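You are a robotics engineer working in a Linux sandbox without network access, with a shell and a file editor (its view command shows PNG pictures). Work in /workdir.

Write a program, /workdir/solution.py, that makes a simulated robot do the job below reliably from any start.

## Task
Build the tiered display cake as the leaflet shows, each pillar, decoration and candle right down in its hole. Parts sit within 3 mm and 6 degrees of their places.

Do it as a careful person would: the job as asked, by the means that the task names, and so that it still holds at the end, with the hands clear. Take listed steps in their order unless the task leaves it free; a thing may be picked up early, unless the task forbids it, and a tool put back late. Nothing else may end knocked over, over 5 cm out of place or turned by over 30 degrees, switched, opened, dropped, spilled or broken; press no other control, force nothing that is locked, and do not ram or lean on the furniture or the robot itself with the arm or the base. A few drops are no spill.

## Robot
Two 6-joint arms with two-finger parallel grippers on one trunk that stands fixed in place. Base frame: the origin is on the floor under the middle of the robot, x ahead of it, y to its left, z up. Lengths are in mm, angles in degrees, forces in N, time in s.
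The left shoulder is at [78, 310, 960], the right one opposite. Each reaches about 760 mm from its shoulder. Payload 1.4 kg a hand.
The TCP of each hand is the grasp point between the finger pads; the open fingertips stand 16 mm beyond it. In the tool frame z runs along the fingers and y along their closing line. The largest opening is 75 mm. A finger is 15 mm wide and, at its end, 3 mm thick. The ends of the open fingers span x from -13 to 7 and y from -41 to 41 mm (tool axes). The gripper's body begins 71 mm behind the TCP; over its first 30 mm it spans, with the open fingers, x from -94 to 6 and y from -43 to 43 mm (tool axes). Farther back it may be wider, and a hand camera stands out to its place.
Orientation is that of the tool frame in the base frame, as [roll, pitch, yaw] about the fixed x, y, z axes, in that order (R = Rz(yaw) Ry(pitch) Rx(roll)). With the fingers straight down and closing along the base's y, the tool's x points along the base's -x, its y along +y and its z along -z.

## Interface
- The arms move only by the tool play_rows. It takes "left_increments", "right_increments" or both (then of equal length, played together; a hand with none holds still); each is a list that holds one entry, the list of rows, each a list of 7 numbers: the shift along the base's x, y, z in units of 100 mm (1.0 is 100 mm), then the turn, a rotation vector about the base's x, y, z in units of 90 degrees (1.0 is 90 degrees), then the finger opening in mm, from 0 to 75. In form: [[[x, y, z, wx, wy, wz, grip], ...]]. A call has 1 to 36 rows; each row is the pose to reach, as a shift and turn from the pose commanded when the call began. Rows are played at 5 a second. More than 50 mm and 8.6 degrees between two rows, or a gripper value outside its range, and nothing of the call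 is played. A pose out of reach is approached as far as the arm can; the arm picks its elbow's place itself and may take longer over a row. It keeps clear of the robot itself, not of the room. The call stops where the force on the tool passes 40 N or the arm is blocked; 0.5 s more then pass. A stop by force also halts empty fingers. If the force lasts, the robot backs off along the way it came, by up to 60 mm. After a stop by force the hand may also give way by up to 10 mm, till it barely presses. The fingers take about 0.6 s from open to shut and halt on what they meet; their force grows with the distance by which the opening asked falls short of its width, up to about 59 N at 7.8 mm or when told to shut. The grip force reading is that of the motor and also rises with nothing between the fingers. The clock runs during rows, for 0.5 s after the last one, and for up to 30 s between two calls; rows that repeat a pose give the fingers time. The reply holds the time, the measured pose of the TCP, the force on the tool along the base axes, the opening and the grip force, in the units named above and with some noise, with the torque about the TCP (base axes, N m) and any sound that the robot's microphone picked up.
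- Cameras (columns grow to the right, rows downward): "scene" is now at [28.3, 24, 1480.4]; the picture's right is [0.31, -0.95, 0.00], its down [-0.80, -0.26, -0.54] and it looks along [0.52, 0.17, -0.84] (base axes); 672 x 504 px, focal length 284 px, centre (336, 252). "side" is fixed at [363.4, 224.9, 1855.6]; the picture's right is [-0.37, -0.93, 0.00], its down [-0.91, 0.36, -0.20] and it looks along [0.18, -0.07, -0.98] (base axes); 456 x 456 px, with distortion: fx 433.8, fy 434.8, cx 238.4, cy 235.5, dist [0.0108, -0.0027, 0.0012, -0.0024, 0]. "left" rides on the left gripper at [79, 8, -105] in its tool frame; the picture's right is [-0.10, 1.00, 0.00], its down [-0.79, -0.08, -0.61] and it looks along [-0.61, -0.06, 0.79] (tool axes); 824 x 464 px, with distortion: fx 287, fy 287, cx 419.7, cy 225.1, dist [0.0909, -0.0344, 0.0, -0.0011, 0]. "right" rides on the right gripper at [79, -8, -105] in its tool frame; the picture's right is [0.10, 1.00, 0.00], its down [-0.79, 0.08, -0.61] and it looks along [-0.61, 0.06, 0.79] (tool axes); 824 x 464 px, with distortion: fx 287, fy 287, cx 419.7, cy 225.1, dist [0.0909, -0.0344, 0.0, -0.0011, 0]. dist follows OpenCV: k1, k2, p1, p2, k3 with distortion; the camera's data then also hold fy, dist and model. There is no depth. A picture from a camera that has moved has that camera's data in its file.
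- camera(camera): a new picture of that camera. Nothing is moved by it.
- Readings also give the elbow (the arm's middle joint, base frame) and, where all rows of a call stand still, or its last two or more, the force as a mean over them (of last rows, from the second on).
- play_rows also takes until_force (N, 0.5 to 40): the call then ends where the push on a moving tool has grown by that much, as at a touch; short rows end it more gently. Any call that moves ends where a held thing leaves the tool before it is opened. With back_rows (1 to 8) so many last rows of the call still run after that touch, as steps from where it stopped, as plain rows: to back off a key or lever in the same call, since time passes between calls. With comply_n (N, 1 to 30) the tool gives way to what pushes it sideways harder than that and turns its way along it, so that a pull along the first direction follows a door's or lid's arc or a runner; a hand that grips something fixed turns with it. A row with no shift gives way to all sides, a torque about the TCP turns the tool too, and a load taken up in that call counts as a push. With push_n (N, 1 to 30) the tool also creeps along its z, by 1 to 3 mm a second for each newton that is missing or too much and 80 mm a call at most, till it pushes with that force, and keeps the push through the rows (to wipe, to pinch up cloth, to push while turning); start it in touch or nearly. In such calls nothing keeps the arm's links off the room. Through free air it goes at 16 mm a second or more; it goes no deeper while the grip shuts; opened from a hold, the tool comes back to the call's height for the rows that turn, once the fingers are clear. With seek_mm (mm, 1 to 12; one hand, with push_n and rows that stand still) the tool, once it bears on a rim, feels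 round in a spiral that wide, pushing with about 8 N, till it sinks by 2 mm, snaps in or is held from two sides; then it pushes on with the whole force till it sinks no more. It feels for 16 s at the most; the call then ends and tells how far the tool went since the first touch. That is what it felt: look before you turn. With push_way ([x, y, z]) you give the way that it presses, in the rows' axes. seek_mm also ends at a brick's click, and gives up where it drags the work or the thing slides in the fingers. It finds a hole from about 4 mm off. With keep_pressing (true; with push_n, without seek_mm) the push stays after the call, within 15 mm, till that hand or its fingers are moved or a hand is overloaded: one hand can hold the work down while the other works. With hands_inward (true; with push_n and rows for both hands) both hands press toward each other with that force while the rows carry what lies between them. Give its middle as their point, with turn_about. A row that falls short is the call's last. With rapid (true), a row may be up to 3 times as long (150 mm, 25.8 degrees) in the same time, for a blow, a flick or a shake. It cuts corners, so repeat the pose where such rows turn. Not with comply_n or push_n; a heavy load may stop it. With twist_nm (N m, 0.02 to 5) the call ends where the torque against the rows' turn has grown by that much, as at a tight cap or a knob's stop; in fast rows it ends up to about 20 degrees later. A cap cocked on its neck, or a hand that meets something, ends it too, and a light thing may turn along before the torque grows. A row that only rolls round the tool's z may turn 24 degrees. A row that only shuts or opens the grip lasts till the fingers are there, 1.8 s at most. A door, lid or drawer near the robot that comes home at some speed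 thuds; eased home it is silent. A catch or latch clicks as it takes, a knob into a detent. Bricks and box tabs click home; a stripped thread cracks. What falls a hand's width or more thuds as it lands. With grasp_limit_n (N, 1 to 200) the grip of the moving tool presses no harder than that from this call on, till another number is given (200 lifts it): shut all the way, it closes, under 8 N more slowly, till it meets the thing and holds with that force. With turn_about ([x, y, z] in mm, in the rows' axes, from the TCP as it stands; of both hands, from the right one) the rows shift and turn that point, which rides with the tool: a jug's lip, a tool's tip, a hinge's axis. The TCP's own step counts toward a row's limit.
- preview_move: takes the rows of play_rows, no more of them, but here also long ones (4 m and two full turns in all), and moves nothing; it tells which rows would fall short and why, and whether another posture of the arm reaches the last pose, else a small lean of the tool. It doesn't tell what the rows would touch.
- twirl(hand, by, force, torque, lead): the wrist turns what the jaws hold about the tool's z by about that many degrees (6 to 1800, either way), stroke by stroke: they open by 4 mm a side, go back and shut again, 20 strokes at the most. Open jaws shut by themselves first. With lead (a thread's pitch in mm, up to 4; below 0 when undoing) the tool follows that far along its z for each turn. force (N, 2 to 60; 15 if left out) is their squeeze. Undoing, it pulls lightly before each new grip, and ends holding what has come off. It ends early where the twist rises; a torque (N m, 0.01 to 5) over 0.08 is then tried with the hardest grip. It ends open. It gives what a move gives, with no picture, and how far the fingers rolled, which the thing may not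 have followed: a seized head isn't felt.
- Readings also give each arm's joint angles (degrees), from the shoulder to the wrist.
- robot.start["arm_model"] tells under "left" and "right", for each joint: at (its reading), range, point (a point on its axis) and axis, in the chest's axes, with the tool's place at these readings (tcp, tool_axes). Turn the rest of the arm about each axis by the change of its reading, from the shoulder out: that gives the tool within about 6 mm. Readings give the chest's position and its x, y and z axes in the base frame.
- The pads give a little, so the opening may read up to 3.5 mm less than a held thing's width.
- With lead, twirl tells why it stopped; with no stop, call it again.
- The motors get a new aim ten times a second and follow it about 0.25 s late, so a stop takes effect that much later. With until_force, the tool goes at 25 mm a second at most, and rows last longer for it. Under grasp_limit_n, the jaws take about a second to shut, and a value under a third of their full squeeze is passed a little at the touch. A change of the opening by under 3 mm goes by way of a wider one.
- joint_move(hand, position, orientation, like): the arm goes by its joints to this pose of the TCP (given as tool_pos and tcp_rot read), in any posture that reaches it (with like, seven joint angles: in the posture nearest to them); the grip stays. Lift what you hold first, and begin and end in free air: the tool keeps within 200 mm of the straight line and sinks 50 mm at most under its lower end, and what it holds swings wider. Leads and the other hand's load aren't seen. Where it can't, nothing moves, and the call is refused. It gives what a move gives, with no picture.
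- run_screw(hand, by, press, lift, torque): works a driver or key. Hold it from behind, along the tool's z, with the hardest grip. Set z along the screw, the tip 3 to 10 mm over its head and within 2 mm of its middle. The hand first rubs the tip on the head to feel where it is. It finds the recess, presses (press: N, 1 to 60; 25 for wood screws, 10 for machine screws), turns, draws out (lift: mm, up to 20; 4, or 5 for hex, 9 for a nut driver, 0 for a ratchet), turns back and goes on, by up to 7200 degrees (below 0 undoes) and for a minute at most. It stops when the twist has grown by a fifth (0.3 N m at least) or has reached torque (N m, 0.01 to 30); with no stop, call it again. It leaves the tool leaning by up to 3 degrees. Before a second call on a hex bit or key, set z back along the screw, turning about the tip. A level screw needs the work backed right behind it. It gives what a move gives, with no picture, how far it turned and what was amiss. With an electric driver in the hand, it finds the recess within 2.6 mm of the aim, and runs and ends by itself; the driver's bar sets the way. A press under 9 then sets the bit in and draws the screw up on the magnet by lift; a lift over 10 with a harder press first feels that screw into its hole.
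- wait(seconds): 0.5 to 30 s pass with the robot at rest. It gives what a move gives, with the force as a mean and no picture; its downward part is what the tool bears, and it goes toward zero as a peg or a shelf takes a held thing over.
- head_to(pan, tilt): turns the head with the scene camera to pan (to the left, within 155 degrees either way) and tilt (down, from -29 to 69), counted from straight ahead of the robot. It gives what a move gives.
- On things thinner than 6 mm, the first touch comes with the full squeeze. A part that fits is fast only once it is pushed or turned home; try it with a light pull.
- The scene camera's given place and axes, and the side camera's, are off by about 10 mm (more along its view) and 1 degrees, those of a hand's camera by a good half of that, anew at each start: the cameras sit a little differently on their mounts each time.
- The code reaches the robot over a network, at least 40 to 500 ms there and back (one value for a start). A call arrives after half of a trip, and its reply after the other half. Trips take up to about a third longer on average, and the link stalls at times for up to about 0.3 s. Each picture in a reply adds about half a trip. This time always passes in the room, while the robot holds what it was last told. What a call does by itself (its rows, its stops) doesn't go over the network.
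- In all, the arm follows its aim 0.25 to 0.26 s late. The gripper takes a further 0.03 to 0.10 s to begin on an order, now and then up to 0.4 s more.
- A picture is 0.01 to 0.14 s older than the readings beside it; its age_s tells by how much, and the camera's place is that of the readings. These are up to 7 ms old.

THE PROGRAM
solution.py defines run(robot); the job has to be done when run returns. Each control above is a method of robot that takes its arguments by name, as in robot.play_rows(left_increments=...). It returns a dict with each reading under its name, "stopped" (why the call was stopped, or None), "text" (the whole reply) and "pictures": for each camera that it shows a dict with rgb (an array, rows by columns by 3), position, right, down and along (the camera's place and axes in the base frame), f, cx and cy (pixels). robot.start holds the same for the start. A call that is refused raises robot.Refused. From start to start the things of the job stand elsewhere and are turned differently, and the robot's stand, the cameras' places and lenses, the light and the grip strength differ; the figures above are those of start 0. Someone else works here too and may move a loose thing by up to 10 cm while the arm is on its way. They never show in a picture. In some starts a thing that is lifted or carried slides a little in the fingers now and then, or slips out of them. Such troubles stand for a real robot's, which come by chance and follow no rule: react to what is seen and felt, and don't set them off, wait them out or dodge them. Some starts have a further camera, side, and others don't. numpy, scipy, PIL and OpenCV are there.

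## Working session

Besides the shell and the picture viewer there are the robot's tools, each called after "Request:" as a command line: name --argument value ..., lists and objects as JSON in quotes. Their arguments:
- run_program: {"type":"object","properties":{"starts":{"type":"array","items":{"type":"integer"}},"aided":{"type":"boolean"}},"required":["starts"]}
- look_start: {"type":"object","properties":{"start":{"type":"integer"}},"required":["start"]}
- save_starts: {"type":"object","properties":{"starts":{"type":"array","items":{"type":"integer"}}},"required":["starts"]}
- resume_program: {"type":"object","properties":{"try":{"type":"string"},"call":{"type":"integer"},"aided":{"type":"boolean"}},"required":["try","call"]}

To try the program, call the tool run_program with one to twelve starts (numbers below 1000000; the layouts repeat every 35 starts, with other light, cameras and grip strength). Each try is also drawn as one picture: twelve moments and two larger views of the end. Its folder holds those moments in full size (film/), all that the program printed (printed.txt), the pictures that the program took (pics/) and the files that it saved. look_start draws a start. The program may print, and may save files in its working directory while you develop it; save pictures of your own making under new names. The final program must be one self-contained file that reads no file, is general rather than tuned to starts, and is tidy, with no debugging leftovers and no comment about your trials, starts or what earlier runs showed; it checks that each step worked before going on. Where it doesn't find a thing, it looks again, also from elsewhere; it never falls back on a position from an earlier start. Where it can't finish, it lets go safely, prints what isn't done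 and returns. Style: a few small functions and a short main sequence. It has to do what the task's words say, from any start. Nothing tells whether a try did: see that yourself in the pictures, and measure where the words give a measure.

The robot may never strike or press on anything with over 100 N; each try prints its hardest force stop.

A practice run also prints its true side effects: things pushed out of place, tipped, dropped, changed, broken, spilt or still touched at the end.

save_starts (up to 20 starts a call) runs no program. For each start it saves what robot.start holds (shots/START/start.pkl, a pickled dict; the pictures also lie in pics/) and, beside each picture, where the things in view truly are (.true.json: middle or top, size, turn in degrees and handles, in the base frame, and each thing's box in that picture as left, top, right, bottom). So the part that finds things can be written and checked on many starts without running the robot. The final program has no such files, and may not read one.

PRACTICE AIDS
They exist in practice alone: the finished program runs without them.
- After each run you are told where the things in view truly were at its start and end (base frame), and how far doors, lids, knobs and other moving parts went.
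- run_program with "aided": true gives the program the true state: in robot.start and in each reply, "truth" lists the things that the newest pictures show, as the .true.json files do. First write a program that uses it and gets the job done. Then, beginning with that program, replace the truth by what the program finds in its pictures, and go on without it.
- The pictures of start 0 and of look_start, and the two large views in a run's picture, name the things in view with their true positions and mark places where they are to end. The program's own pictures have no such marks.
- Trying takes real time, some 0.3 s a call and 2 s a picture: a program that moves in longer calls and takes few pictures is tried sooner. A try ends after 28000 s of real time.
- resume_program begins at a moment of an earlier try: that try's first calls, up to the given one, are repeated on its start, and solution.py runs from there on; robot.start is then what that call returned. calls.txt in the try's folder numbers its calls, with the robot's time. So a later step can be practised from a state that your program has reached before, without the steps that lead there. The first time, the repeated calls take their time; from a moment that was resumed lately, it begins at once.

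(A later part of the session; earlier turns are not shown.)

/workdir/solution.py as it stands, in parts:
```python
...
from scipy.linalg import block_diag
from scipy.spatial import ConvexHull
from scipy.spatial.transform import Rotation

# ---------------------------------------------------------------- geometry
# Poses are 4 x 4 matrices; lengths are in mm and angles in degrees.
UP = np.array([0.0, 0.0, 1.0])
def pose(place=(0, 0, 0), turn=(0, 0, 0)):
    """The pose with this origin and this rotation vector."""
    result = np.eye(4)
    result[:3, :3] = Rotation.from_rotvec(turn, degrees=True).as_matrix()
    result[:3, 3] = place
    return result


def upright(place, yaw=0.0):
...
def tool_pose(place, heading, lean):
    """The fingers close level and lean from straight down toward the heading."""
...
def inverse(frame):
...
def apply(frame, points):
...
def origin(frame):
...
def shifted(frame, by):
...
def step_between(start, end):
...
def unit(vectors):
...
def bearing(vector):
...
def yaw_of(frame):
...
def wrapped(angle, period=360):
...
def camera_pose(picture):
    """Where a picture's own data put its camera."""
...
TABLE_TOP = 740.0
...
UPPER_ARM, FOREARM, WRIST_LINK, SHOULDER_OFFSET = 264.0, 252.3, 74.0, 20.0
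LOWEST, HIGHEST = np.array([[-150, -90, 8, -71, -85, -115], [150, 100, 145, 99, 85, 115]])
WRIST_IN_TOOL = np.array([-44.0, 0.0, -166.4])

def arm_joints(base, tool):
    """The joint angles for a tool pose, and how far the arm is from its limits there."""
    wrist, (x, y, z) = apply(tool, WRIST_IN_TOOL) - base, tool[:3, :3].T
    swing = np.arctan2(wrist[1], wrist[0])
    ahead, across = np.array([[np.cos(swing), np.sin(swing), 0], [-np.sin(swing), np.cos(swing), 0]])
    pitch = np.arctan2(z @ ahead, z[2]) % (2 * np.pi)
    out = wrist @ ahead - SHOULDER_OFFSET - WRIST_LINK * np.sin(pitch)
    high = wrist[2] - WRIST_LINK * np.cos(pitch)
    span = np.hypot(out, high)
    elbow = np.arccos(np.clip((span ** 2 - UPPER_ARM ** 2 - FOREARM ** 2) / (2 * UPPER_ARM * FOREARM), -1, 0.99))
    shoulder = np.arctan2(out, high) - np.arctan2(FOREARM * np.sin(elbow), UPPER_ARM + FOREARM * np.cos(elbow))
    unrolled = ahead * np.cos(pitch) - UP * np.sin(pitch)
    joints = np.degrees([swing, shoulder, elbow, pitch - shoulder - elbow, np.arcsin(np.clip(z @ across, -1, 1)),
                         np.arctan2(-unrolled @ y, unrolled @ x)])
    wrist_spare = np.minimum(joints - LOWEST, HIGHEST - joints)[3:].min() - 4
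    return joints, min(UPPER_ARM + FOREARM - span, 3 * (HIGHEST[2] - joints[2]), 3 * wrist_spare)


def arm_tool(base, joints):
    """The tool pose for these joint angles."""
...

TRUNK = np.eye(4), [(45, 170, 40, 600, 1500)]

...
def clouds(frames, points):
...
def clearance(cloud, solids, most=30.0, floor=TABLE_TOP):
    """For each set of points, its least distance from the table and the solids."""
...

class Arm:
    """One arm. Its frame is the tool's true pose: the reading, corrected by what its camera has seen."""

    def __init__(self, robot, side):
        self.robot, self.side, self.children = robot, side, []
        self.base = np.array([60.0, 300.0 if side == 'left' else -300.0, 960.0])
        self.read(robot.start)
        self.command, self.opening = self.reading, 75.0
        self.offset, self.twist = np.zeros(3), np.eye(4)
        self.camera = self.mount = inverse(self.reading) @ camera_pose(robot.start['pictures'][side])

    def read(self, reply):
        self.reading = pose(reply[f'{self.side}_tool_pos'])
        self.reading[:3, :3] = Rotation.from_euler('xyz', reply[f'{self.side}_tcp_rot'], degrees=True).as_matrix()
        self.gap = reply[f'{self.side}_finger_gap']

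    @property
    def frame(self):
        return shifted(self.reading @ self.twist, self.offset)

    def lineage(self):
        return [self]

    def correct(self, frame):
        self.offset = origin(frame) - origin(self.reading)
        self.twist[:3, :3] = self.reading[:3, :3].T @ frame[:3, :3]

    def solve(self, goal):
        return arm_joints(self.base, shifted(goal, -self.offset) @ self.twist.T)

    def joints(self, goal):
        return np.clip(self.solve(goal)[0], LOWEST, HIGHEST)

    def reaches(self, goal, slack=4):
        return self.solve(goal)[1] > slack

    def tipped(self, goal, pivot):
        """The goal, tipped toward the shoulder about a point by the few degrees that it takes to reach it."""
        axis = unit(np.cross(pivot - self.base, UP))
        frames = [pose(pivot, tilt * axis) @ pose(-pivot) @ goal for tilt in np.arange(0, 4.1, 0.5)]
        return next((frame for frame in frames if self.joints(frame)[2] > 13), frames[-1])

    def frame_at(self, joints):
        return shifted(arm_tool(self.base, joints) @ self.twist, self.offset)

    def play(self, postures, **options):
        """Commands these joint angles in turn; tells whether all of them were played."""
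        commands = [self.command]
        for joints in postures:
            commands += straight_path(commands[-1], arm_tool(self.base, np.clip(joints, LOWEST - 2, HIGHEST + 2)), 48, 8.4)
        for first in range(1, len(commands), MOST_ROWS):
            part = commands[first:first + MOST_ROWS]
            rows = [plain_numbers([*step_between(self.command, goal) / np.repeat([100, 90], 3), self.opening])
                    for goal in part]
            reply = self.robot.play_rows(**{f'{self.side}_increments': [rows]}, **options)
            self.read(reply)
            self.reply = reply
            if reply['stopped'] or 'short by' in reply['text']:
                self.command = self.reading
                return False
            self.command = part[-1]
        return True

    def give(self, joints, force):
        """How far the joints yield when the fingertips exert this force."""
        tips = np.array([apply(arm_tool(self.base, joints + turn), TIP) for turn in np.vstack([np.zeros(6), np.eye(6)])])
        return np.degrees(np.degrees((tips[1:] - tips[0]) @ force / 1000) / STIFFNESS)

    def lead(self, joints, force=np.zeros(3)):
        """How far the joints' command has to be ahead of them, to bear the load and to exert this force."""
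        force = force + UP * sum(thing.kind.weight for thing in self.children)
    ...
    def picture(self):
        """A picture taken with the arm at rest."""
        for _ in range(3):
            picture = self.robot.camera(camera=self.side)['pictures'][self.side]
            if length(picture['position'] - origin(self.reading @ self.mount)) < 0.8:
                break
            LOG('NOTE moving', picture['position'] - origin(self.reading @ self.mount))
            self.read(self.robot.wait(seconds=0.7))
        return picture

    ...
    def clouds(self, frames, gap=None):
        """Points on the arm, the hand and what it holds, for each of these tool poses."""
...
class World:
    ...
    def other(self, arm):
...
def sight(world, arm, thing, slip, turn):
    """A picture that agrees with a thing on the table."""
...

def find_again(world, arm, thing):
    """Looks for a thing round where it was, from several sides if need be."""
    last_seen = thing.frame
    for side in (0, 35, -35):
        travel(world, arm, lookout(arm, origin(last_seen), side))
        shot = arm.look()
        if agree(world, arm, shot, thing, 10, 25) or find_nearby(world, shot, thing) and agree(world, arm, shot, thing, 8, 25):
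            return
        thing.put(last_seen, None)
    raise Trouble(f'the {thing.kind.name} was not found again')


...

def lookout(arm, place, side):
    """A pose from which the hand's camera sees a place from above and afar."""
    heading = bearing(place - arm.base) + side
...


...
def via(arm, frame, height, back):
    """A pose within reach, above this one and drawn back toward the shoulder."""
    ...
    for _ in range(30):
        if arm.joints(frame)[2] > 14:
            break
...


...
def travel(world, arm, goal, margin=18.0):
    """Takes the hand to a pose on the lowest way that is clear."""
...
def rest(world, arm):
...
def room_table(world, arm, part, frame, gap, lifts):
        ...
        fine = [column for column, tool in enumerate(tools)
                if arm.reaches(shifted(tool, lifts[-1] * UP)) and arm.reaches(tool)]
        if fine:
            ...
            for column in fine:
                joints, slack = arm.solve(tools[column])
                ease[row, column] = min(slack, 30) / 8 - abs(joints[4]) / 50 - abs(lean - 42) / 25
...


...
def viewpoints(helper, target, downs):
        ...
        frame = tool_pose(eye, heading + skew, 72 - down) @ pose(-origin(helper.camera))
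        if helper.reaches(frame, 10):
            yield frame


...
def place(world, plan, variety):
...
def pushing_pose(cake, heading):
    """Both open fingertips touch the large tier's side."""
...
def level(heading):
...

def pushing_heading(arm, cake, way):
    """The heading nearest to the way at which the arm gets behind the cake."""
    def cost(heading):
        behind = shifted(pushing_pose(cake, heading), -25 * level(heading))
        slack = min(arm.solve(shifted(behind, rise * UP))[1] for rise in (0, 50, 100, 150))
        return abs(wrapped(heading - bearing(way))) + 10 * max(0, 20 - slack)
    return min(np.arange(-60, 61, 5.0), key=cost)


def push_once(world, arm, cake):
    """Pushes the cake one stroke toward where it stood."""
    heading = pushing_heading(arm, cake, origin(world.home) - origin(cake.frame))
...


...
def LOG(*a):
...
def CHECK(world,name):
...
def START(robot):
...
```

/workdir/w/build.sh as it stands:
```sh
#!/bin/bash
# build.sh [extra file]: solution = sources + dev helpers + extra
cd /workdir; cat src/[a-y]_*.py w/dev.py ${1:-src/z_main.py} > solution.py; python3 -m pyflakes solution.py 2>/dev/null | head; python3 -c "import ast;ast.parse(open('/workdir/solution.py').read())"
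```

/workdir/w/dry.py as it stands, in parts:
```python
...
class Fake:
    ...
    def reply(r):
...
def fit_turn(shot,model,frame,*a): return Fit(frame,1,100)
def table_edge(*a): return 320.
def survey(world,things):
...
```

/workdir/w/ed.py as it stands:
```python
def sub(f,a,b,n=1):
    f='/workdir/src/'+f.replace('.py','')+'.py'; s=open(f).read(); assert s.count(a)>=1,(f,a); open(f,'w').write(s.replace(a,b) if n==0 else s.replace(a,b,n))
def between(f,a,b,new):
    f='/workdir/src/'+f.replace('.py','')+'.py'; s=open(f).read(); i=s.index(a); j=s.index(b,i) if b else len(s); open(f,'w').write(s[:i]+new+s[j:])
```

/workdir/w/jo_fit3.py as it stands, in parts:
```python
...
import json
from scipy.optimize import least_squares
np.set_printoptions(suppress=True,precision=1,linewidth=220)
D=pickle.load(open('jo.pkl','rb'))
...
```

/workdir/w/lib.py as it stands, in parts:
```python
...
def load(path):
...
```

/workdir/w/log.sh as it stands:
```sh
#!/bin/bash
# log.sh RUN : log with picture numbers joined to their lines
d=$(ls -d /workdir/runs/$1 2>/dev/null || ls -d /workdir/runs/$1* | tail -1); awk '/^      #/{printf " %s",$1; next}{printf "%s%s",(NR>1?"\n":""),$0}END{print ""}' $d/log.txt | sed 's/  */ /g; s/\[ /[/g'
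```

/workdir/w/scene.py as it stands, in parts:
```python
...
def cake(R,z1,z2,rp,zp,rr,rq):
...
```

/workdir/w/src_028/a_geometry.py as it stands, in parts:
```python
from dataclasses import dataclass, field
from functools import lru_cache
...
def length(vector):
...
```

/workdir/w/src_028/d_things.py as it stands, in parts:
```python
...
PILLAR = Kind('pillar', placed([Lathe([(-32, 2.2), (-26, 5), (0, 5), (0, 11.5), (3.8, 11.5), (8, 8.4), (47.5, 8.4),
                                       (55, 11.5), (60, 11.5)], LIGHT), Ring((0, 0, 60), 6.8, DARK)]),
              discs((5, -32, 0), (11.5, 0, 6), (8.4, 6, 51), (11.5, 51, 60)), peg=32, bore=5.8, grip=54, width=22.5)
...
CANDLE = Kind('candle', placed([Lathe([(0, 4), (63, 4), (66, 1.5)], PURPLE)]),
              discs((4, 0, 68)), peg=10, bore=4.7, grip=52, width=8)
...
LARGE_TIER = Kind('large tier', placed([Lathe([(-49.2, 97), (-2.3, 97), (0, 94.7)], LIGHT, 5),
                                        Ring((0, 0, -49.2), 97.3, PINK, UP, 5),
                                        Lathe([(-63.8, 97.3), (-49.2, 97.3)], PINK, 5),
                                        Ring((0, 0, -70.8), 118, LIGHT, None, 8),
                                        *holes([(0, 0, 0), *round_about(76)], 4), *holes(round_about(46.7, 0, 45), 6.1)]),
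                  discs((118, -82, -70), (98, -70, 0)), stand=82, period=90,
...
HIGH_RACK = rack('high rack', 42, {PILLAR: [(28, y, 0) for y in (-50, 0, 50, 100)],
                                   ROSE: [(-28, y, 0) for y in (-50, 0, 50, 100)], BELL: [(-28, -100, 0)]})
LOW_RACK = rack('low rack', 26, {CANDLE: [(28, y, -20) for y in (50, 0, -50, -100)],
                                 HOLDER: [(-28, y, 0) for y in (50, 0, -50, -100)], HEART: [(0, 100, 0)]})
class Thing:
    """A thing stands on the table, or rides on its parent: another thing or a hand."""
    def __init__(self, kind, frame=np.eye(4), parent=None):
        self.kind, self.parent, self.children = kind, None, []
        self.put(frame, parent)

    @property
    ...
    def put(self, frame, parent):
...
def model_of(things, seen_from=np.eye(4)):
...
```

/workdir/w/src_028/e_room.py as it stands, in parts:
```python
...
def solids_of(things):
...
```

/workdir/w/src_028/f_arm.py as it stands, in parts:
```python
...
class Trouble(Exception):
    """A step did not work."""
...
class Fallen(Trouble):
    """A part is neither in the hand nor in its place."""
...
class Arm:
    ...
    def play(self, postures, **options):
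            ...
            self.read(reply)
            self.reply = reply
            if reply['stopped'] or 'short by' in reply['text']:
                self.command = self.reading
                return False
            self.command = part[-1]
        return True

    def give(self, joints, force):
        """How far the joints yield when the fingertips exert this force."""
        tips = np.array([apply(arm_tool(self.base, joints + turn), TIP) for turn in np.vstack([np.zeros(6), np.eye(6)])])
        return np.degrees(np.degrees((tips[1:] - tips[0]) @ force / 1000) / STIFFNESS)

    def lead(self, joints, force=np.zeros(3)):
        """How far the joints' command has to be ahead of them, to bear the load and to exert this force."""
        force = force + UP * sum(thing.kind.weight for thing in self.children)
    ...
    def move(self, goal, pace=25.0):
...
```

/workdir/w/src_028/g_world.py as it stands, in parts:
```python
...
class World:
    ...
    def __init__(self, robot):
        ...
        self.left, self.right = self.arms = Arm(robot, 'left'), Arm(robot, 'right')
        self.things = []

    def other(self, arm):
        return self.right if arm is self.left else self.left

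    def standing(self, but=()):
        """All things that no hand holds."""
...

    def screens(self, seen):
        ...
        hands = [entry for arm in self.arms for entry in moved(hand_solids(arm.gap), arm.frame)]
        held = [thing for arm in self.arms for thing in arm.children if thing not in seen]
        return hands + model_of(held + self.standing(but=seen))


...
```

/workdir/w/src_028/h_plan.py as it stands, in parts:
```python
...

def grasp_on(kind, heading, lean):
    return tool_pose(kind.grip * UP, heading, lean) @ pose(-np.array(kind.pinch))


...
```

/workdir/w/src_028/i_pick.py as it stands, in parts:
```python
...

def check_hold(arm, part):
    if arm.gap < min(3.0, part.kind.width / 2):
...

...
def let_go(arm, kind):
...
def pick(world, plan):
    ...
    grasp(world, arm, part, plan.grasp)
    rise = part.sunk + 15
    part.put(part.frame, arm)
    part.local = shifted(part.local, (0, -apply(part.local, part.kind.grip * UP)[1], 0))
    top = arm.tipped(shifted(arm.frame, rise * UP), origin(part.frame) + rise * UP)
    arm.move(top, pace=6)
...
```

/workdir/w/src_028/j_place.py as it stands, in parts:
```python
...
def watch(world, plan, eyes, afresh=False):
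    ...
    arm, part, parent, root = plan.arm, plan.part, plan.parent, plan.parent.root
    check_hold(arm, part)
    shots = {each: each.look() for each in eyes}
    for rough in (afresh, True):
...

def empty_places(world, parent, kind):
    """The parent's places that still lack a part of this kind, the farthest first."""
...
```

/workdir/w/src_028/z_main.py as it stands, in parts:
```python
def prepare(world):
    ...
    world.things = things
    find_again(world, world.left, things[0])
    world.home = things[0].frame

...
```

```bash
cd /workdir/w; cat > t.py <<'E'
from ed import *
sub('a_geometry','''    result[:3, :3] = Rotation.from_rotvec(turn, degrees=True).as_matrix()
''','''    result[:3, :3] = cv2.Rodrigues(np.radians(np.asarray(turn, float)))[0]
''')
sub('a_geometry','from scipy.spatial import ConvexHull','from scipy.optimize import least_squares\nfrom scipy.spatial import ConvexHull')
sub('e_kinematics','[150, 100, 145, 99, 85, 115]','[150, 100, 152, 99, 85, 115]')
sub('e_kinematics','def arm_joints(base, tool):','def arm_joints(base, tool, bias=0):')
sub('e_kinematics','''np.arctan2(-unrolled @ y, unrolled @ x)])
    wrist_spare = np.minimum(joints - LOWEST, HIGHEST - joints)[3:].min() - 4''','''np.arctan2(-unrolled @ y, unrolled @ x)]) - bias
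    wrist_spare = np.minimum(joints - LOWEST, HIGHEST - joints)[3:].min() - 2''')
sub('e_room','[(45, 170, 40, 600, 1500)]','[(45, 170, 40, 600, 1500), (160, 160, 10, 0, 835)]')
between('f_arm','class Arm:','    def play(','''class Arm:
    """One arm. Its frame is the tool's true pose: the reading, freed from the joints' bias and corrected by sight."""

    def __init__(self, robot, side):
        self.robot, self.side, self.children = robot, side, []
        self.base = np.array([60.0, 300.0 if side == 'left' else -300.0, 960.0])
        self.read(robot.start)
        self.command, self.opening, self.first_angles = self.reading, 75.0, self.angles
        self.set_bias(np.zeros(6))
        self.camera = self.mount = inverse(self.reading) @ camera_pose(robot.start['pictures'][side])

    def read(self, reply):
        self.reading = pose(reply[f'{self.side}_tool_pos'])
        self.reading[:3, :3] = Rotation.from_euler('xyz', reply[f'{self.side}_tcp_rot'], degrees=True).as_matrix()
        self.angles, self.gap = arm_joints(self.base, self.reading)[0], reply[f'{self.side}_finger_gap']

    def set_bias(self, bias):
        """Starts afresh from this bias; the tool's place was read right in the arm's first posture."""
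        read, true = (origin(arm_tool(self.base, self.first_angles + each)) for each in (0, bias))
        self.bias, self.offset, self.twist = bias, (read - true) * (1, 1, 0), np.eye(4)

    @property
    def unbiased(self):
        return arm_tool(self.base, self.angles + self.bias) @ inverse(arm_tool(self.base, self.angles)) @ self.reading

    @property
    def frame(self):
        return shifted(self.unbiased @ self.twist, self.offset)

    def lineage(self):
        return [self]

    def correct(self, frame):
        self.offset = origin(frame) - origin(self.unbiased)
        self.twist[:3, :3] = self.unbiased[:3, :3].T @ frame[:3, :3]

    def solve(self, goal):
        """The joint angles for a true pose, as they are read and as they truly stand, and the slack of both."""
        read, read_slack = arm_joints(self.base, shifted(goal, -self.offset) @ self.twist.T, self.bias)
        true, true_slack = arm_joints(self.base, goal)
        return read, true, min(read_slack, true_slack)

    def joints(self, goal):
        read, true, _ = self.solve(goal)
        return np.clip(read - true + np.clip(true, LOWEST, HIGHEST), LOWEST, HIGHEST)

    def slack(self, goal):
        return self.solve(goal)[2]

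    def bent(self, goal, least):
        """Whether the elbow keeps this much of a bend at the goal."""
        return min(joints[2] for joints in self.solve(goal)[:2]) > least

    def tipped(self, goal, pivot):
        """The goal, tipped toward the shoulder about a point by the few degrees that it takes to reach it."""
        axis = unit(np.cross(pivot - self.base, UP))
        frames = [pose(pivot, tilt * axis) @ pose(-pivot) @ goal for tilt in np.arange(0, 4.1, 0.5)]
        return next((frame for frame in frames if self.bent(frame, 13)), frames[-1])

    def frame_at(self, joints):
        return shifted(arm_tool(self.base, joints + self.bias) @ self.twist, self.offset)

''')
sub('f_arm','origin(self.reading @ self.mount)) < 0.8','origin(self.reading @ self.mount)) < 2.5')
sub('g_world','if arm.joints(frame)[2] > 14:','if arm.bent(frame, 14):')
sub('h_plan','''if arm.reaches(shifted(tool, lifts[-1] * UP)) and arm.reaches(tool)]''','''if arm.slack(shifted(tool, lifts[-1] * UP)) > 4 and arm.slack(tool) > 4]''')
sub('h_plan','joints, slack = arm.solve(tools[column])','joints, _, slack = arm.solve(tools[column])')
sub('j_place','if helper.reaches(frame, 10):','if helper.slack(frame) > 10:')
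between('k_shift','def pushing_heading','def push_once','''def pushing_heading(arm, cake, way):
    """The heading nearest to the way at which the arm gets behind the cake."""
    def cost(heading):
        behind = shifted(pushing_pose(cake, heading), -25 * level(heading))
        frames = [shifted(behind, rise * UP) for rise in (0, 50, 100, 150)]
        room = clearance(arm.clouds(frames), [TRUNK], floor=0).min()
        return abs(wrapped(heading - bearing(way))) + 10 * max(0, 20 - min(map(arm.slack, frames)), 30 - room)
    return min(np.arange(-60, 61, 5.0), key=cost)


''')
between('g_world','def find_again','    last_seen','''def find_again(world, arm, thing, lean=25):
    """Looks for a thing round where it was, from several sides if need be."""
''')
sub('g_world','lookout(arm, origin(last_seen), side))','lookout(arm, origin(last_seen), side, lean))')
between('g_world','def lookout','# ------','''def lookout(arm, place, side, lean):
    """A pose from which the hand's camera sees a place from above and afar."""
    heading = bearing(place - arm.base) + side
    eye = apply(upright((*place[:2], TABLE_TOP + 50), heading) @ pose(turn=(0, 62 - 0.7 * lean, 0)), (-410, 0, 0))
    return via(arm, tool_pose(eye, heading, lean) @ pose(-origin(arm.camera)), 0, 0)


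''')
sub('g_world','def table_edge','''def find_bias(world, arm, cake):
    """Finds how far the wrist's joints stand from their readings, from how the level cake looks at several leans."""
    sightings = []

    def misfit(wrist):
        tilts = [arm_tool(arm.base, angles + np.r_[0, 0, 0, wrist])[2, :3] - up for angles, up in sightings]
        return np.r_[np.degrees(np.ravel(tilts)), wrist / 10]

    for lean in (25, 55, 15, 40):
        find_again(world, arm, cake, lean)
        sightings.append((arm.angles, arm.frame[2, :3]))
        found = least_squares(misfit, np.zeros(3), loss='soft_l1')
        arm.set_bias(np.r_[0, 0, 0, found.x])
        LOG('BIAS', arm.side, found.x, found.fun[:-3], origin(cake.frame), yaw_of(cake.frame))
    find_again(world, arm, cake, lean)
    LOG('BIAS end', arm.side, origin(cake.frame), yaw_of(cake.frame), arm.offset, step_between(np.eye(4), arm.twist)[3:])


def table_edge''')
sub('z_main','''    find_again(world, world.left, things[0])
''','''    LOG('SURVEY', *[np.r_[origin(t.frame)[:2], yaw_of(t.frame)] for t in things], world.table_edge)
    for arm in (world.right, world.left):
        find_bias(world, arm, things[0])
        rest(world, arm)
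''')
E
python3 t.py; cat > x_bias.py <<'E'
exec(open('/workdir/src/z_main.py').read()) if 0 else None
E
sed -n '1,/^def build/p' ../src/z_main.py | sed '$d' > x_bias.py; cat >> x_bias.py <<'E'

def run(robot):
    world = START(robot)
    prepare(world)
    for arm, thing in ((world.left, 3), (world.left, 4), (world.right, 3), (world.right, 4), (world.left, 0), (world.right, 0)):
        t = world.things[thing]
        rest(world, world.other(arm))
        heading = bearing(origin(t.frame) - arm.base) + (25 if thing == 0 else -20)
        travel(world, arm, via(arm, tool_pose(origin(t.frame) + (0, 0, 150), heading, 45), 0, 90))
        before = arm.frame
        sight(world, arm, t, 11, 6)
        LOG('PROBE', arm.side, t.kind.name, origin(t.frame), yaw_of(t.frame), step_between(before, arm.frame))
    CHECK(world, 'END')
E
cd ..; w/build.sh w/x_bias.py; python3 w/dry.py solution.py 7; grep -E "BIAS|PROBE|travel" /tmp/dry/log.txt
```

```text
calls 26 cpu 5
  travel right [ 419.7   45.6 1016.2] rise 0 0 spare 12.0 [30.0 30.0] 28
BIAS right [0.0 0.0 0.0] [-0.0  0.0 -0.0] [565.0 170.0 822.0] 0.00
  travel right [380.3   9.3 958.6] rise 0 0 spare 9.2 [30.0 28.2] 10
BIAS right [0.0 0.0 0.0] [-0.0  0.0 -0.0 -0.0 -0.0 -0.0] [565.0 170.0 822.0] 0.00
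  travel right [ 398.2   24.5 1033.7] rise 0 0 spare 9.3 [28.2 30.0] 11
BIAS right [0.0 0.0 0.0] [-0.0  0.0 -0.0 -0.0 -0.0 -0.0 -0.0  0.0  0.0] [565.0 170.0 822.0] 0.00
  travel right [404.5  31.7 990.2] rise 0 0 spare 12.0 [30.0 30.0] 8
BIAS right [0.0 0.0 0.0] [-0.0  0.0 -0.0 -0.0 -0.0 -0.0 -0.0  0.0  0.0 -0.0  0.0 -0.0] [565.0 170.0 822.0] 0.00
  travel right [404.5  31.7 990.2] rise 0 0 spare 12.0 [30.0 30.0] 4
BIAS end right [565.0 170.0 822.0] 0.00 [ 0.0 -0.0  0.0] [-0.0 -0.0  0.0]
  travel right [ 230.0 -530.0 1050.0] rise 0 0 spare 12.0 [30.0 30.0] 27
  travel left [ 391.5  206.7 1014.9] rise 0 0 spare 12.0 [30.0 30.0] 18
BIAS left [0.0 0.0 0.0] [0.0 0.0 0.0] [565.0 170.0 822.0] 0.00
  travel left [325.8 223.6 957.1] rise 0 0 spare 12.0 [30.0 30.0] 10
BIAS left [0.0 0.0 0.0] [ 0.0  0.0  0.0 -0.0  0.0 -0.0] [565.0 170.0 822.0] 0.00
  travel left [ 415.3  200.5 1029.4] rise 0 0 spare 12.0 [30.0 30.0] 12
BIAS left [0.0 0.0 0.0] [ 0.0  0.0  0.0 -0.0  0.0 -0.0 -0.0  0.0 -0.0] [565.0 170.0 822.0] 0.00
  travel left [357.3 215.5 988.8] rise 0 0 spare 12.0 [30.0 30.0] 9
BIAS left [0.0 0.0 0.0] [ 0.0  0.0  0.0 -0.0  0.0 -0.0 -0.0  0.0 -0.0  0.0  0.0  0.0] [565.0 170.0 822.0] 0.00
  travel left [357.3 215.5 988.8] rise 0 0 spare 12.0 [30.0 30.0] 4
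BIAS end left [565.0 170.0 822.0] 0.00 [0.0 0.0 0.0] [0.0 0.0 0.0]
  travel left [ 230.0  530.0 1050.0] rise 0 0 spare 12.0 [30.0 30.0] 18
  travel left [378.0 439.7 932.0] rise 0 0 spare 12.0 [30.0 30.0] 15
PROBE left high rack [460.4 475.9 782.0] 16.67 [-0.0  0.0  0.0  0.0 -0.0 -0.0]
  travel left [398.2 -57.1 916.0] rise 0 0 spare 12.0 [30.0 30.0] 23
PROBE left low rack [ 460.1 -122.5  766.0] -10.07 [ 0.0  0.0  0.0  0.0 -0.0 -0.0]
  travel left [ 230.0  530.0 1050.0] rise 0 0 spare 12.0 [30.0 30.0] 30
  travel right [350.3 262.6 932.0] rise 0 0 spare 12.0 [30.0 30.0] 36
PROBE right high rack [460.4 475.9 782.0] 16.67 [-0.0  0.0  0.0  0.0 -0.0  0.0]
  travel right [ 377.8 -159.0  916.0] rise 0 0 spare 12.0 [30.0 30.0] 20
PROBE right low rack [ 460.1 -122.5  766.0] -10.07 [ 0.0  0.0  0.0 -0.0 -0.0 -0.0]
  travel right [ 230.0 -530.0 1050.0] rise 0 0 spare 12.0 [30.0 30.0] 20
  travel left [477.8 192.4 972.0] rise 0 0 spare 12.0 [30.0 30.0] 21
PROBE left large tier [565.0 170.0 822.0] 0.00 [ 0.0  0.0  0.0 -0.0  0.0  0.0]
  travel left [ 230.0  530.0 1050.0] rise 0 0 spare 12.0 [30.0 30.0] 21
  travel right [499.1 108.7 972.0] rise 0 0 spare 12.0 [30.0 30.0] 31
PROBE right large tier [565.0 170.0 822.0] 0.00 [ 0.0 -0.0  0.0  0.0  0.0  0.0]
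```

Request:
run_program --starts '[50,3,52,10]'

```text
start 50: the program ran to its end; ended at 141 s after 46 calls; force stops 0; side effects: none; picture: runs/032_start50/film.png
truly, at the start (base frame, mm): large cake tier middle [593.0, 192.0, 781.0], turned -85.0 degrees; cake pillar middle [478.0, 579.0, 796.0], turned -94.0 degrees; sugar rose middle [423.0, 582.0, 781.0], turned -94.0 degrees; candle holder middle [469.0, -193.0, 765.0], turned -78.0 degrees; cake candle middle [523.0, -181.0, 780.0], turned -78.0 degrees; cake pillar middle [475.0, 529.0, 796.0], turned -94.0 degrees; sugar rose middle [419.0, 533.0, 781.0], turned -94.0 degrees; candle holder middle [458.0, -144.0, 765.0], turned -78.0 degrees; cake candle middle [513.0, -133.0, 780.0], turned -78.0 degrees; cake pillar middle [471.0, 479.0, 796.0], turned -94.0 degrees; sugar rose middle [416.0, 483.0, 781.0], turned -94.0 degrees; candle holder middle [448.0, -95.0, 765.0], turned -78.0 degrees; cake candle middle [502.0, -84.0, 780.0], turned -78.0 degrees; cake pillar middle [468.0, 429.0, 796.0], turned -94.0 degrees; sugar rose middle [412.0, 433.0, 781.0], turned -94.0 degrees; candle holder middle [437.0, -47.0, 765.0], turned -78.0 degrees
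truly, at the end (base frame, mm): large cake tier middle [593.0, 192.0, 781.0], turned -85.0 degrees; cake pillar middle [478.0, 579.0, 796.0], turned -94.0 degrees; sugar rose middle [423.0, 582.0, 781.0], turned -94.0 degrees; candle holder middle [469.0, -193.0, 765.0], turned -78.0 degrees; cake candle middle [523.0, -181.0, 780.0], turned -78.0 degrees; cake pillar middle [475.0, 529.0, 796.0], turned -94.0 degrees; sugar rose middle [419.0, 533.0, 781.0], turned -94.0 degrees; candle holder middle [458.0, -144.0, 765.0], turned -78.0 degrees; cake candle middle [513.0, -133.0, 780.0], turned -78.0 degrees; cake pillar middle [471.0, 479.0, 796.0], turned -94.0 degrees; sugar rose middle [416.0, 483.0, 781.0], turned -94.0 degrees; candle holder middle [448.0, -95.0, 765.0], turned -78.0 degrees; cake candle middle [502.0, -84.0, 780.0], turned -78.0 degrees; cake pillar middle [468.0, 429.0, 796.0], turned -94.0 degrees; sugar rose middle [412.0, 433.0, 781.0], turned -94.0 degrees; candle holder middle [437.0, -47.0, 765.0], turned -78.0 degrees

start 3: the program ran to its end; ended at 142 s after 46 calls; force stops 0; side effects: none; picture: runs/032_start3/film.png
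truly, at the start (base frame, mm): large cake tier middle [562.0, 197.0, 781.0], turned -88.0 degrees; cake pillar middle [447.0, 606.0, 796.0], turned -72.0 degrees; sugar rose middle [394.0, 589.0, 781.0], turned -72.0 degrees; candle holder middle [461.0, -176.0, 765.0], turned -88.0 degrees; cake candle middle [517.0, -174.0, 780.0], turned -88.0 degrees; cake pillar middle [462.0, 558.0, 796.0], turned -72.0 degrees; sugar rose middle [409.0, 541.0, 781.0], turned -72.0 degrees; candle holder middle [459.0, -126.0, 765.0], turned -88.0 degrees; cake candle middle [515.0, -124.0, 780.0], turned -88.0 degrees; cake pillar middle [477.0, 511.0, 796.0], turned -72.0 degrees; sugar rose middle [424.0, 494.0, 781.0], turned -72.0 degrees; candle holder middle [457.0, -76.0, 765.0], turned -88.0 degrees; cake candle middle [513.0, -74.0, 780.0], turned -88.0 degrees; cake pillar middle [493.0, 463.0, 796.0], turned -72.0 degrees; sugar rose middle [439.0, 446.0, 781.0], turned -72.0 degrees; candle holder middle [455.0, -26.0, 765.0], turned -88.0 degrees
truly, at the end (base frame, mm): large cake tier middle [562.0, 197.0, 781.0], turned -88.0 degrees; cake pillar middle [447.0, 606.0, 796.0], turned -72.0 degrees; sugar rose middle [394.0, 589.0, 781.0], turned -72.0 degrees; candle holder middle [461.0, -176.0, 765.0], turned -88.0 degrees; cake candle middle [517.0, -174.0, 780.0], turned -88.0 degrees; cake pillar middle [462.0, 558.0, 796.0], turned -72.0 degrees; sugar rose middle [409.0, 541.0, 781.0], turned -72.0 degrees; candle holder middle [459.0, -126.0, 765.0], turned -88.0 degrees; cake candle middle [515.0, -124.0, 780.0], turned -88.0 degrees; cake pillar middle [477.0, 511.0, 796.0], turned -72.0 degrees; sugar rose middle [424.0, 494.0, 781.0], turned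 -72.0 degrees; candle holder middle [457.0, -76.0, 765.0], turned -88.0 degrees; cake candle middle [513.0, -74.0, 780.0], turned -88.0 degrees; cake pillar middle [493.0, 463.0, 796.0], turned -72.0 degrees; sugar rose middle [439.0, 446.0, 781.0], turned -72.0 degrees; candle holder middle [455.0, -26.0, 765.0], turned -88.0 degrees

start 52: the program ran to its end; ended at 142 s after 46 calls; force stops 0; side effects: none; picture: runs/032_start52/film.png
truly, at the start (base frame, mm): large cake tier middle [553.0, 177.0, 781.0], turned -90.0 degrees; cake pillar middle [435.0, 594.0, 796.0], turned -77.0 degrees; sugar rose middle [381.0, 581.0, 781.0], turned -77.0 degrees; candle holder middle [457.0, -206.0, 765.0], turned -93.0 degrees; cake candle middle [512.0, -209.0, 780.0], turned -93.0 degrees; cake pillar middle [447.0, 545.0, 796.0], turned -77.0 degrees; sugar rose middle [392.0, 533.0, 781.0], turned -77.0 degrees; candle holder middle [459.0, -156.0, 765.0], turned -93.0 degrees; cake candle middle [515.0, -159.0, 780.0], turned -93.0 degrees; cake pillar middle [458.0, 497.0, 796.0], turned -77.0 degrees; sugar rose middle [404.0, 484.0, 781.0], turned -77.0 degrees; candle holder middle [462.0, -106.0, 765.0], turned -93.0 degrees; cake candle middle [518.0, -109.0, 780.0], turned -93.0 degrees; cake pillar middle [470.0, 448.0, 796.0], turned -77.0 degrees; sugar rose middle [415.0, 435.0, 781.0], turned -77.0 degrees; candle holder middle [465.0, -56.0, 765.0], turned -93.0 degrees
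truly, at the end (base frame, mm): large cake tier middle [553.0, 177.0, 781.0], turned -90.0 degrees; cake pillar middle [435.0, 594.0, 796.0], turned -77.0 degrees; sugar rose middle [381.0, 581.0, 781.0], turned -77.0 degrees; candle holder middle [457.0, -206.0, 765.0], turned -93.0 degrees; cake candle middle [512.0, -209.0, 780.0], turned -93.0 degrees; cake pillar middle [447.0, 545.0, 796.0], turned -77.0 degrees; sugar rose middle [392.0, 533.0, 781.0], turned -77.0 degrees; candle holder middle [459.0, -156.0, 765.0], turned -93.0 degrees; cake candle middle [515.0, -159.0, 780.0], turned -93.0 degrees; cake pillar middle [458.0, 497.0, 796.0], turned -77.0 degrees; sugar rose middle [404.0, 484.0, 781.0], turned -77.0 degrees; candle holder middle [462.0, -106.0, 765.0], turned -93.0 degrees; cake candle middle [518.0, -109.0, 780.0], turned -93.0 degrees; cake pillar middle [470.0, 448.0, 796.0], turned -77.0 degrees; sugar rose middle [415.0, 435.0, 781.0], turned -77.0 degrees; candle holder middle [465.0, -56.0, 765.0], turned -93.0 degrees

start 10: the program ran to its end; ended at 139 s after 45 calls; force stops 0; side effects: none; picture: runs/032_start10/film.png
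truly, at the start (base frame, mm): large cake tier middle [558.0, 154.0, 781.0], turned -92.0 degrees; cake pillar middle [508.0, 533.0, 796.0], turned -91.0 degrees; sugar rose middle [452.0, 535.0, 781.0], turned -91.0 degrees; candle holder middle [454.0, -268.0, 765.0], turned -93.0 degrees; cake candle middle [510.0, -271.0, 780.0], turned -93.0 degrees; cake pillar middle [507.0, 483.0, 796.0], turned -91.0 degrees; sugar rose middle [451.0, 485.0, 781.0], turned -91.0 degrees; candle holder middle [456.0, -218.0, 765.0], turned -93.0 degrees; cake candle middle [512.0, -221.0, 780.0], turned -93.0 degrees; cake pillar middle [506.0, 433.0, 796.0], turned -91.0 degrees; sugar rose middle [450.0, 435.0, 781.0], turned -91.0 degrees; candle holder middle [459.0, -168.0, 765.0], turned -93.0 degrees; cake candle middle [515.0, -171.0, 780.0], turned -93.0 degrees; cake pillar middle [505.0, 383.0, 796.0], turned -91.0 degrees; sugar rose middle [449.0, 385.0, 781.0], turned -91.0 degrees; candle holder middle [461.0, -118.0, 765.0], turned -93.0 degrees
truly, at the end (base frame, mm): large cake tier middle [558.0, 154.0, 781.0], turned -92.0 degrees; cake pillar middle [508.0, 533.0, 796.0], turned -91.0 degrees; sugar rose middle [452.0, 535.0, 781.0], turned -91.0 degrees; candle holder middle [454.0, -268.0, 765.0], turned -93.0 degrees; cake candle middle [510.0, -271.0, 780.0], turned -93.0 degrees; cake pillar middle [507.0, 483.0, 796.0], turned -91.0 degrees; sugar rose middle [451.0, 485.0, 781.0], turned -91.0 degrees; candle holder middle [456.0, -218.0, 765.0], turned -93.0 degrees; cake candle middle [512.0, -221.0, 780.0], turned -93.0 degrees; cake pillar middle [506.0, 433.0, 796.0], turned -91.0 degrees; sugar rose middle [450.0, 435.0, 781.0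], turned -91.0 degrees; candle holder middle [459.0, -168.0, 765.0], turned -93.0 degrees; cake candle middle [515.0, -171.0, 780.0], turned -93.0 degrees; cake pillar middle [505.0, 383.0, 796.0], turned -91.0 degrees; sugar rose middle [449.0, 385.0, 781.0], turned -91.0 degrees; candle holder middle [461.0, -118.0, 765.0], turned -93.0 degrees
```

```bash
cd /workdir/w; cat > tr.py <<'E'
from lib import *
def truth(start):
    T=json.load(open(sorted(glob.glob('/workdir/shots/%d/pics/*.true.json'%(start%35)))[1]))['things']; out={}
    for name,part,K,P in(('high rack','cake pillar',HIGH_RACK,PILLAR),('low rack','cake candle',LOW_RACK,CANDLE)):
        ps=[t for t in T if t['name']==part]; yaw=ps[0]['yaw']+90
        c=np.mean([t['centre'] for t in ps],0); loc=np.mean(K.places[P],0)
        o=c-apply(upright((0,0,0),yaw),loc); out[name]=np.r_[o[:2],yaw]
    for t in T:
        if 'tier' in t['name']: out[t['name']]=np.r_[t['centre'][:2],t['yaw']]
    return out
if __name__=='__main__':
    for s in sys.argv[1:]: print(s,truth(int(s)))
E
for s in 50 3 52 10; do python3 tr.py $s; ./log.sh 032_start$s | grep -E "SURVEY|BIAS|PROBE|calib|TROUB"; done
```

```text
50 {'high rack': array([443.32, 481.01,  -4.  ]), 'low rack': array([ 480.08, -114.03,   12.  ]), 'large cake tier': array([593., 192., -85.])}
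calib left 0.99 [3.0 2.3 4.3 -0.1 0.1 -0.1]
calib right 0.95 [-2.4 -0.9 4.2 -0.2 -0.5 -0.2]
SURVEY [607.4 204.3 5.7] [631.0 462.2 -1.6] [645.1 -10.0 -0.0] [458.8 495.9 -3.4] [490.5 -79.0 12.2] 335.42
BIAS right [-1.3 1.2 0.6] [0.0 -0.0 -0.0] [589.8 202.0 822.0] 9.46
BIAS right [-1.2 -0.3 3.7] [0.1 0.0 -0.0 -0.1 -0.1 0.1] [588.9 202.1 822.0] 8.31
BIAS right [-1.3 -0.4 3.8] [-0.0 -0.0 0.0 -0.2 -0.1 0.2 0.3 0.1 -0.1] [597.6 188.5 822.0] 5.96
BIAS right [-1.3 -0.4 3.9] [0.0 -0.0 -0.0 -0.1 -0.0 0.1 0.4 0.1 -0.2 -0.2 -0.1 0.2] [599.2 188.9 822.0] 5.20
BIAS end right [599.4 189.3 822.0] 5.26 [-5.4 -4.2 -1.2] [-0.0 0.1 0.0]
BIAS left [6.8 -0.9 -0.3] [-0.1 0.0 0.0] [590.2 169.0 822.0] 0.36
BIAS left [7.0 0.8 -5.7] [0.0 -0.1 -0.0 -0.1 0.1 0.1] [589.5 187.5 822.0] 1.56
BIAS left [7.0 1.0 -5.8] [-0.0 0.1 0.0 -0.1 0.1 0.1 0.1 -0.1 -0.0] [593.8 211.4 822.0] 6.18
BIAS left [7.0 1.0 -5.9] [0.0 0.0 -0.0 -0.1 0.0 0.1 0.1 -0.1 -0.0 -0.1 0.1 0.1] [594.9 212.6 822.0] 6.56
BIAS end left [595.3 212.1 822.0] 6.45 [25.7 17.7 -5.4] [-0.0 0.0 0.0]
PROBE left high rack [441.8 495.9 782.0] -3.21 [-0.0 -0.0 0.8 0.0 -0.2 -0.0]
PROBE left low rack [479.5 -78.5 766.0] 13.06 [0.0 0.0 -3.3 0.5 0.1 0.0]
PROBE right high rack [448.6 483.4 782.0] -4.16 [-0.0 -0.1 -7.2 -0.7 0.2 0.0]
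PROBE right low rack [479.7 -93.2 766.0] 11.49 [-0.3 -0.2 8.4 1.2 -1.3 0.0]
PROBE left large tier [594.7 208.9 822.0] 6.55 [-0.0 -0.0 2.5 0.0 -0.0 0.0]
PROBE right large tier [596.1 194.3 822.0] 5.59 [0.0 -0.1 -2.4 -1.3 -0.0 0.0]
3 {'high rack': array([450.85, 502.07,  18.  ]), 'low rack': array([486.14, -99.99,   2.  ]), 'large cake tier': array([562., 197., -88.])}
calib left 1.00 [2.2 -0.8 4.9 0.1 -0.2 0.0]
calib right 0.99 [5.2 -3.5 0.7 -0.4 -0.6 0.2]
SURVEY [572.5 218.9 3.2] [652.1 459.5 21.8] [715.7 -37.8 -0.0] [457.5 525.0 19.1] [500.1 -55.7 3.0] 330.55
BIAS right [1.2 -0.9 -0.4] [-0.0 0.0 0.0] [563.6 199.1 822.0] 1.42
BIAS right [1.2 -0.6 -1.3] [-0.0 -0.0 0.0 0.0 0.0 -0.0] [568.6 197.9 822.0] 1.09
BIAS right [1.1 -0.7 -1.2] [-0.1 -0.1 0.0 -0.0 0.0 0.0 0.1 0.1 -0.0] [564.8 199.2 822.0] 2.23
BIAS right [1.1 -0.7 -1.1] [-0.1 -0.1 0.0 0.0 0.1 -0.0 0.1 0.1 -0.0 -0.0 -0.1 0.0] [564.1 201.9 822.0] 2.18
BIAS end right [563.8 202.4 822.0] 2.18 [3.0 5.1 -1.1] [0.1 -0.0 -0.1]
BIAS left [4.6 0.9 0.5] [-0.0 -0.0 0.0] [563.9 197.1 822.0] 3.32
BIAS left [4.6 0.4 1.8] [-0.0 0.0 0.0 -0.0 -0.0 0.0] [564.8 212.2 822.0] 3.40
BIAS left [4.6 0.6 1.7] [-0.0 0.1 0.0 -0.1 -0.0 0.1 0.1 -0.1 -0.0] [562.6 209.0 822.0] 2.10
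BIAS left [4.6 0.6 1.7] [-0.0 0.1 0.0 -0.1 -0.1 0.1 0.1 -0.1 -0.0 0.0 0.0 -0.0] [563.5 207.1 822.0] 2.22
BIAS end left [563.9 206.9 822.0] 2.07 [16.8 7.8 -3.8] [-0.0 -0.0 0.0]
PROBE left high rack [451.4 513.3 782.0] 17.68 [0.0 0.0 0.2 -1.0 -0.3 0.0]
PROBE left low rack [486.3 -69.7 766.0] 2.14 [0.0 0.1 -2.8 1.5 -0.8 0.0]
PROBE right high rack [454.9 507.0 782.0] 17.56 [-0.0 -0.0 -4.0 -0.4 0.1 0.0]
PROBE right low rack [488.3 -74.2 766.0] 1.58 [-0.1 -0.1 3.8 0.8 -0.7 0.0]
PROBE left large tier [563.3 207.3 822.0] 2.34 [-0.0 0.0 3.1 -0.2 -0.6 -0.0]
PROBE right large tier [562.6 203.1 822.0] 2.03 [0.0 -0.0 -1.0 -0.5 -0.1 0.0]
52 {'high rack': array([430.84, 490.34,  13.  ]), 'low rack': array([ 488.35, -132.57,   -3.  ]), 'large cake tier': array([553., 177., -90.])}
calib left 0.98 [3.5 0.8 -7.4 -0.3 -0.1 0.0]
calib right 0.96 [-7.7 -2.8 5.0 -0.2 0.0 0.0]
SURVEY [563.8 167.0 -0.4] [626.5 414.5 -3.1] [693.1 -55.7 -0.0] [440.2 484.9 13.6] [500.6 -124.3 -4.0] 327.84
BIAS right [0.5 -0.9 -0.4] [-0.0 0.0 0.0] [556.6 174.7 822.0] -1.81
BIAS right [0.5 -0.2 -2.0] [0.0 -0.0 -0.0 -0.0 0.0 0.0] [559.7 176.4 822.0] -1.67
BIAS right [0.4 -0.2 -2.0] [-0.0 -0.0 0.0 -0.0 0.0 0.1 0.1 -0.0 -0.0] [555.7 177.3 822.0] -0.24
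BIAS right [0.5 -0.2 -2.0] [-0.0 0.0 0.0 -0.0 0.1 0.0 0.1 0.0 -0.0 -0.1 -0.0 0.0] [554.6 180.8 822.0] -0.14
BIAS end right [554.2 181.3 822.0] -0.07 [1.5 2.8 0.1] [0.0 0.0 -0.0]
BIAS left [1.2 3.0 1.3] [-0.0 -0.0 0.0] [553.0 168.4 822.0] -2.38
BIAS left [1.3 3.9 -0.9] [-0.0 -0.1 0.0 0.0 0.0 -0.0] [559.6 170.1 822.0] -2.08
BIAS left [1.3 4.1 -1.1] [-0.0 0.0 0.0 0.0 0.0 -0.0 0.0 -0.1 -0.0] [562.7 183.1 822.0] 0.37
BIAS left [1.4 4.1 -1.1] [-0.0 0.0 0.0 0.0 -0.0 -0.0 0.0 -0.1 -0.0 -0.0 0.1 0.0] [564.4 184.0 822.0] 0.73
BIAS end left [564.2 183.6 822.0] 0.62 [10.9 -6.5 0.6] [-0.0 -0.0 0.0]
PROBE left high rack [435.4 494.1 782.0] 13.94 [0.0 -0.0 -2.0 -0.8 -0.2 -0.0]
PROBE left low rack [504.2 -107.4 766.0] -2.56 [0.0 -0.0 -0.4 0.7 -0.8 -0.0]
PROBE right high rack [434.9 492.6 782.0] 13.44 [-0.0 -0.0 -3.0 -0.4 0.2 0.0]
PROBE right low rack [494.0 -107.8 766.0] -3.31 [-0.1 -0.0 2.4 0.7 -1.0 -0.0]
PROBE left large tier [563.9 182.5 822.0] 0.49 [0.0 0.0 2.3 -0.3 0.1 0.0]
PROBE right large tier [554.4 180.5 822.0] 0.01 [0.0 -0.0 -0.0 -1.0 -0.2 -0.0]
10 {'high rack': array([478.07, 433.49,  -1.  ]), 'low rack': array([ 485.68, -194.57,   -3.  ]), 'large cake tier': array([558., 154., -92.])}
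calib left 0.96 [0.2 3.8 0.4 -0.2 0.1 0.2]
calib right 0.99 [2.4 -1.7 4.7 0.1 -0.5 -0.0]
SURVEY [557.2 152.7 -2.8] [662.3 407.2 -17.0] [598.3 -27.4 0.0] [481.8 436.5 -1.5] [484.6 -172.0 -3.1] 320.15
BIAS right [0.6 -2.6 -1.2] [-0.0 0.0 0.0] [557.0 155.2 822.0] -2.07
BIAS right [0.6 -2.7 -0.9] [-0.0 0.0 0.0 0.0 -0.0 -0.0] [562.3 158.3 822.0] -2.40
BIAS right [0.6 -2.8 -0.8] [-0.0 -0.0 0.0 -0.0 -0.0 0.0 0.0 0.1 -0.0] [563.4 153.3 822.0] -2.59
BIAS right [0.6 -2.8 -0.8] [-0.0 -0.0 0.0 -0.0 0.0 0.0 0.0 0.1 -0.0 -0.0 -0.1 0.0] [565.9 153.6 822.0] -2.94
BIAS end right [565.4 154.4 822.0] -2.82 [0.7 9.1 -0.1] [-0.0 -0.1 0.0]
BIAS left [-0.2 0.6 0.3] [0.0 -0.0 -0.0] [557.5 145.7 822.0] -5.23
BIAS left [-0.2 1.7 -2.2] [-0.0 -0.1 0.0 0.0 0.1 -0.0] [558.7 142.3 822.0] -4.95
BIAS left [-0.2 2.0 -2.5] [-0.0 0.1 0.0 -0.0 0.0 0.0 0.0 -0.1 -0.0] [562.0 155.4 822.0] -2.42
BIAS left [-0.2 2.0 -2.5] [-0.0 0.1 0.0 -0.0 -0.0 0.0 0.0 -0.1 -0.0 0.0 0.1 -0.0] [564.3 156.2 822.0] -1.94
BIAS end left [564.1 155.2 822.0] -1.97 [1.8 -3.6 0.7] [-0.0 0.0 0.0]
PROBE left high rack [481.9 433.7 782.0] -1.09 [-0.0 0.0 0.2 -0.4 -0.0 0.0]
PROBE left low rack [493.5 -173.1 766.0] -2.40 [0.0 0.0 -2.9 0.8 -0.4 -0.0]
PROBE right high rack [486.8 437.6 782.0] -1.69 [-0.0 -0.1 -5.2 -0.6 0.2 0.0]
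PROBE right low rack [489.6 -170.9 766.0] -3.23 [-0.1 -0.1 5.5 1.0 -1.1 0.0]
PROBE left large tier [563.5 154.6 822.0] -2.03 [-0.0 0.0 2.9 -0.2 -0.3 0.0]
PROBE right large tier [562.7 156.4 822.0] -2.67 [0.0 -0.0 -1.6 -0.9 -0.3 0.0]
```

```bash
cd /workdir/w; cat > t.py <<'E'
from ed import *
sub('a_geometry','import dataclass, field','import dataclass, field, replace')
sub('g_world','for lean in (25, 55, 15, 40):','for lean in (25, 55, 15):')
sub('g_world','''    find_again(world, arm, cake, lean)
    LOG('BIAS end''','''    find_again(world, arm, cake)
    LOG('BIAS end''')
sub('g_world','''        self.things = []

''','''        self.cake = Thing(LARGE_TIER)
        self.things, self.plan = [], None

''')
sub('g_world','''    def standing(self''','''    def held(self):
        return self.left.children + self.right.children

    def standing(self''')
sub('g_world','''        held = [thing for arm in self.arms for thing in arm.children if thing not in seen]
        return hands + model_of(held + self.standing(but=seen))''','''        return hands + model_of([thing for thing in self.held() + self.standing() if thing not in seen])''')
# hold check inside the arm
sub('f_arm','''            self.reply = reply
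            if reply['stopped'] or 'short by' in reply['text']:
                self.command = self.reading
                return False
            self.command = part[-1]
        return True
''','''            self.reply = reply
            played = not (reply['stopped'] or 'short by' in reply['text'])
            self.command = part[-1] if played else self.reading
            self.check_hold()
            if not played:
                return False
        return True

    def check_hold(self):
        if self.children and self.gap < 2.5:
            part = self.children[0]
            part.put(part.frame, None)
            raise Fallen(part)
''')
between('i_pick','def check_hold','def grasp','')
sub('i_pick','    check_hold(arm, part)\n','')
sub('j_place','    check_hold(arm, part)\n','')
sub('i_pick','''    rise = part.sunk + 15
''','''    rise = part.sunk + 15
    if part.root is not world.cake:
        part.source = part.parent, part.local
''')
sub('d_things','''        self.kind, self.parent, self.children = kind, None, []
''','''        self.kind, self.parent, self.children = kind, None, []
        self.source = None          # the parent and the pose that it was taken from
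''')
between('j_place','def empty_places',None,'')
open('../src/l_recover.py','w').write('''
# ---------------------------------------------------------------- after a mishap

def back_off(world, arm):
    """Lifts a hand out of whatever it is close to."""
    if clearance(arm.clouds([arm.frame]), solids_of(world.standing()))[0] < 25:
        arm.move(via(arm, arm.frame, arm.frame[2, 3] + 50, 0), pace=8)


def clear_hands(world):
    for arm in world.arms:
        back_off(world, arm)
    for arm in sorted(world.arms, key=lambda arm: len(arm.children)):
        rest(world, arm)


def free_arm(world, place):
    """The empty hand that is nearest to a place."""
    return min(world.arms, key=lambda arm: (len(arm.children), length(place - arm.base)))


def set_down(world, part, frame):
    """Lowers a held part onto the table and lets go of it."""
    arm = part.parent
    tool = frame @ inverse(part.local)
    travel(world, arm, via(arm, tool, tool[2, 3] + 40, 0))
    arm.move(shifted(tool, -2 * UP), pace=5)
    part.put(frame, None)
    if part not in world.things:
        world.things.append(part)
    let_go(arm, part.kind)


def put_back(world, part):
    """Returns a held part to where it was taken from."""
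    rack, spot = part.source
    if not rack:
        return set_down(world, part, spot)
    shallow = shifted(spot, UP * max(0, -spot[2, 3] - part.kind.peg))
    place(world, replace(world.plan, parent=rack, seat=shallow), 1)
    part.local = spot


def find_fallen(world, part):
    raise Trouble(f'a fallen {part.kind.name} was not found')


def recover(world, mishap):
    """Gets the hands clear, and finds again what was lost."""
    clear_hands(world)
    if isinstance(mishap, Lost):
        thing = mishap.thing.root
        find_again(world, free_arm(world, origin(thing.frame)), thing)
    if isinstance(mishap, Fallen):
        find_fallen(world, mishap.part)
    clear_hands(world)


def persist(world, step, *arguments, tries=7):
    """Attempts a step till it works, and gives the last mishap if it never does."""
    mishap = None
    for attempt in range(tries):
        try:
            if mishap:
                recover(world, mishap)
            return step(world, attempt, *arguments)
        except (Trouble, world.robot.Refused) as trouble:
            LOG('TROUBLE', trouble)
            CHECK(world, 'trouble')
            mishap = trouble
    raise mishap

''')
E
python3 t.py; tail -5 ../src/j_place.py
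```

```text
    part.put(seat_of(plan), plan.parent)
    let_go(arm, kind)
    check_seat(world, plan, eyes)
```

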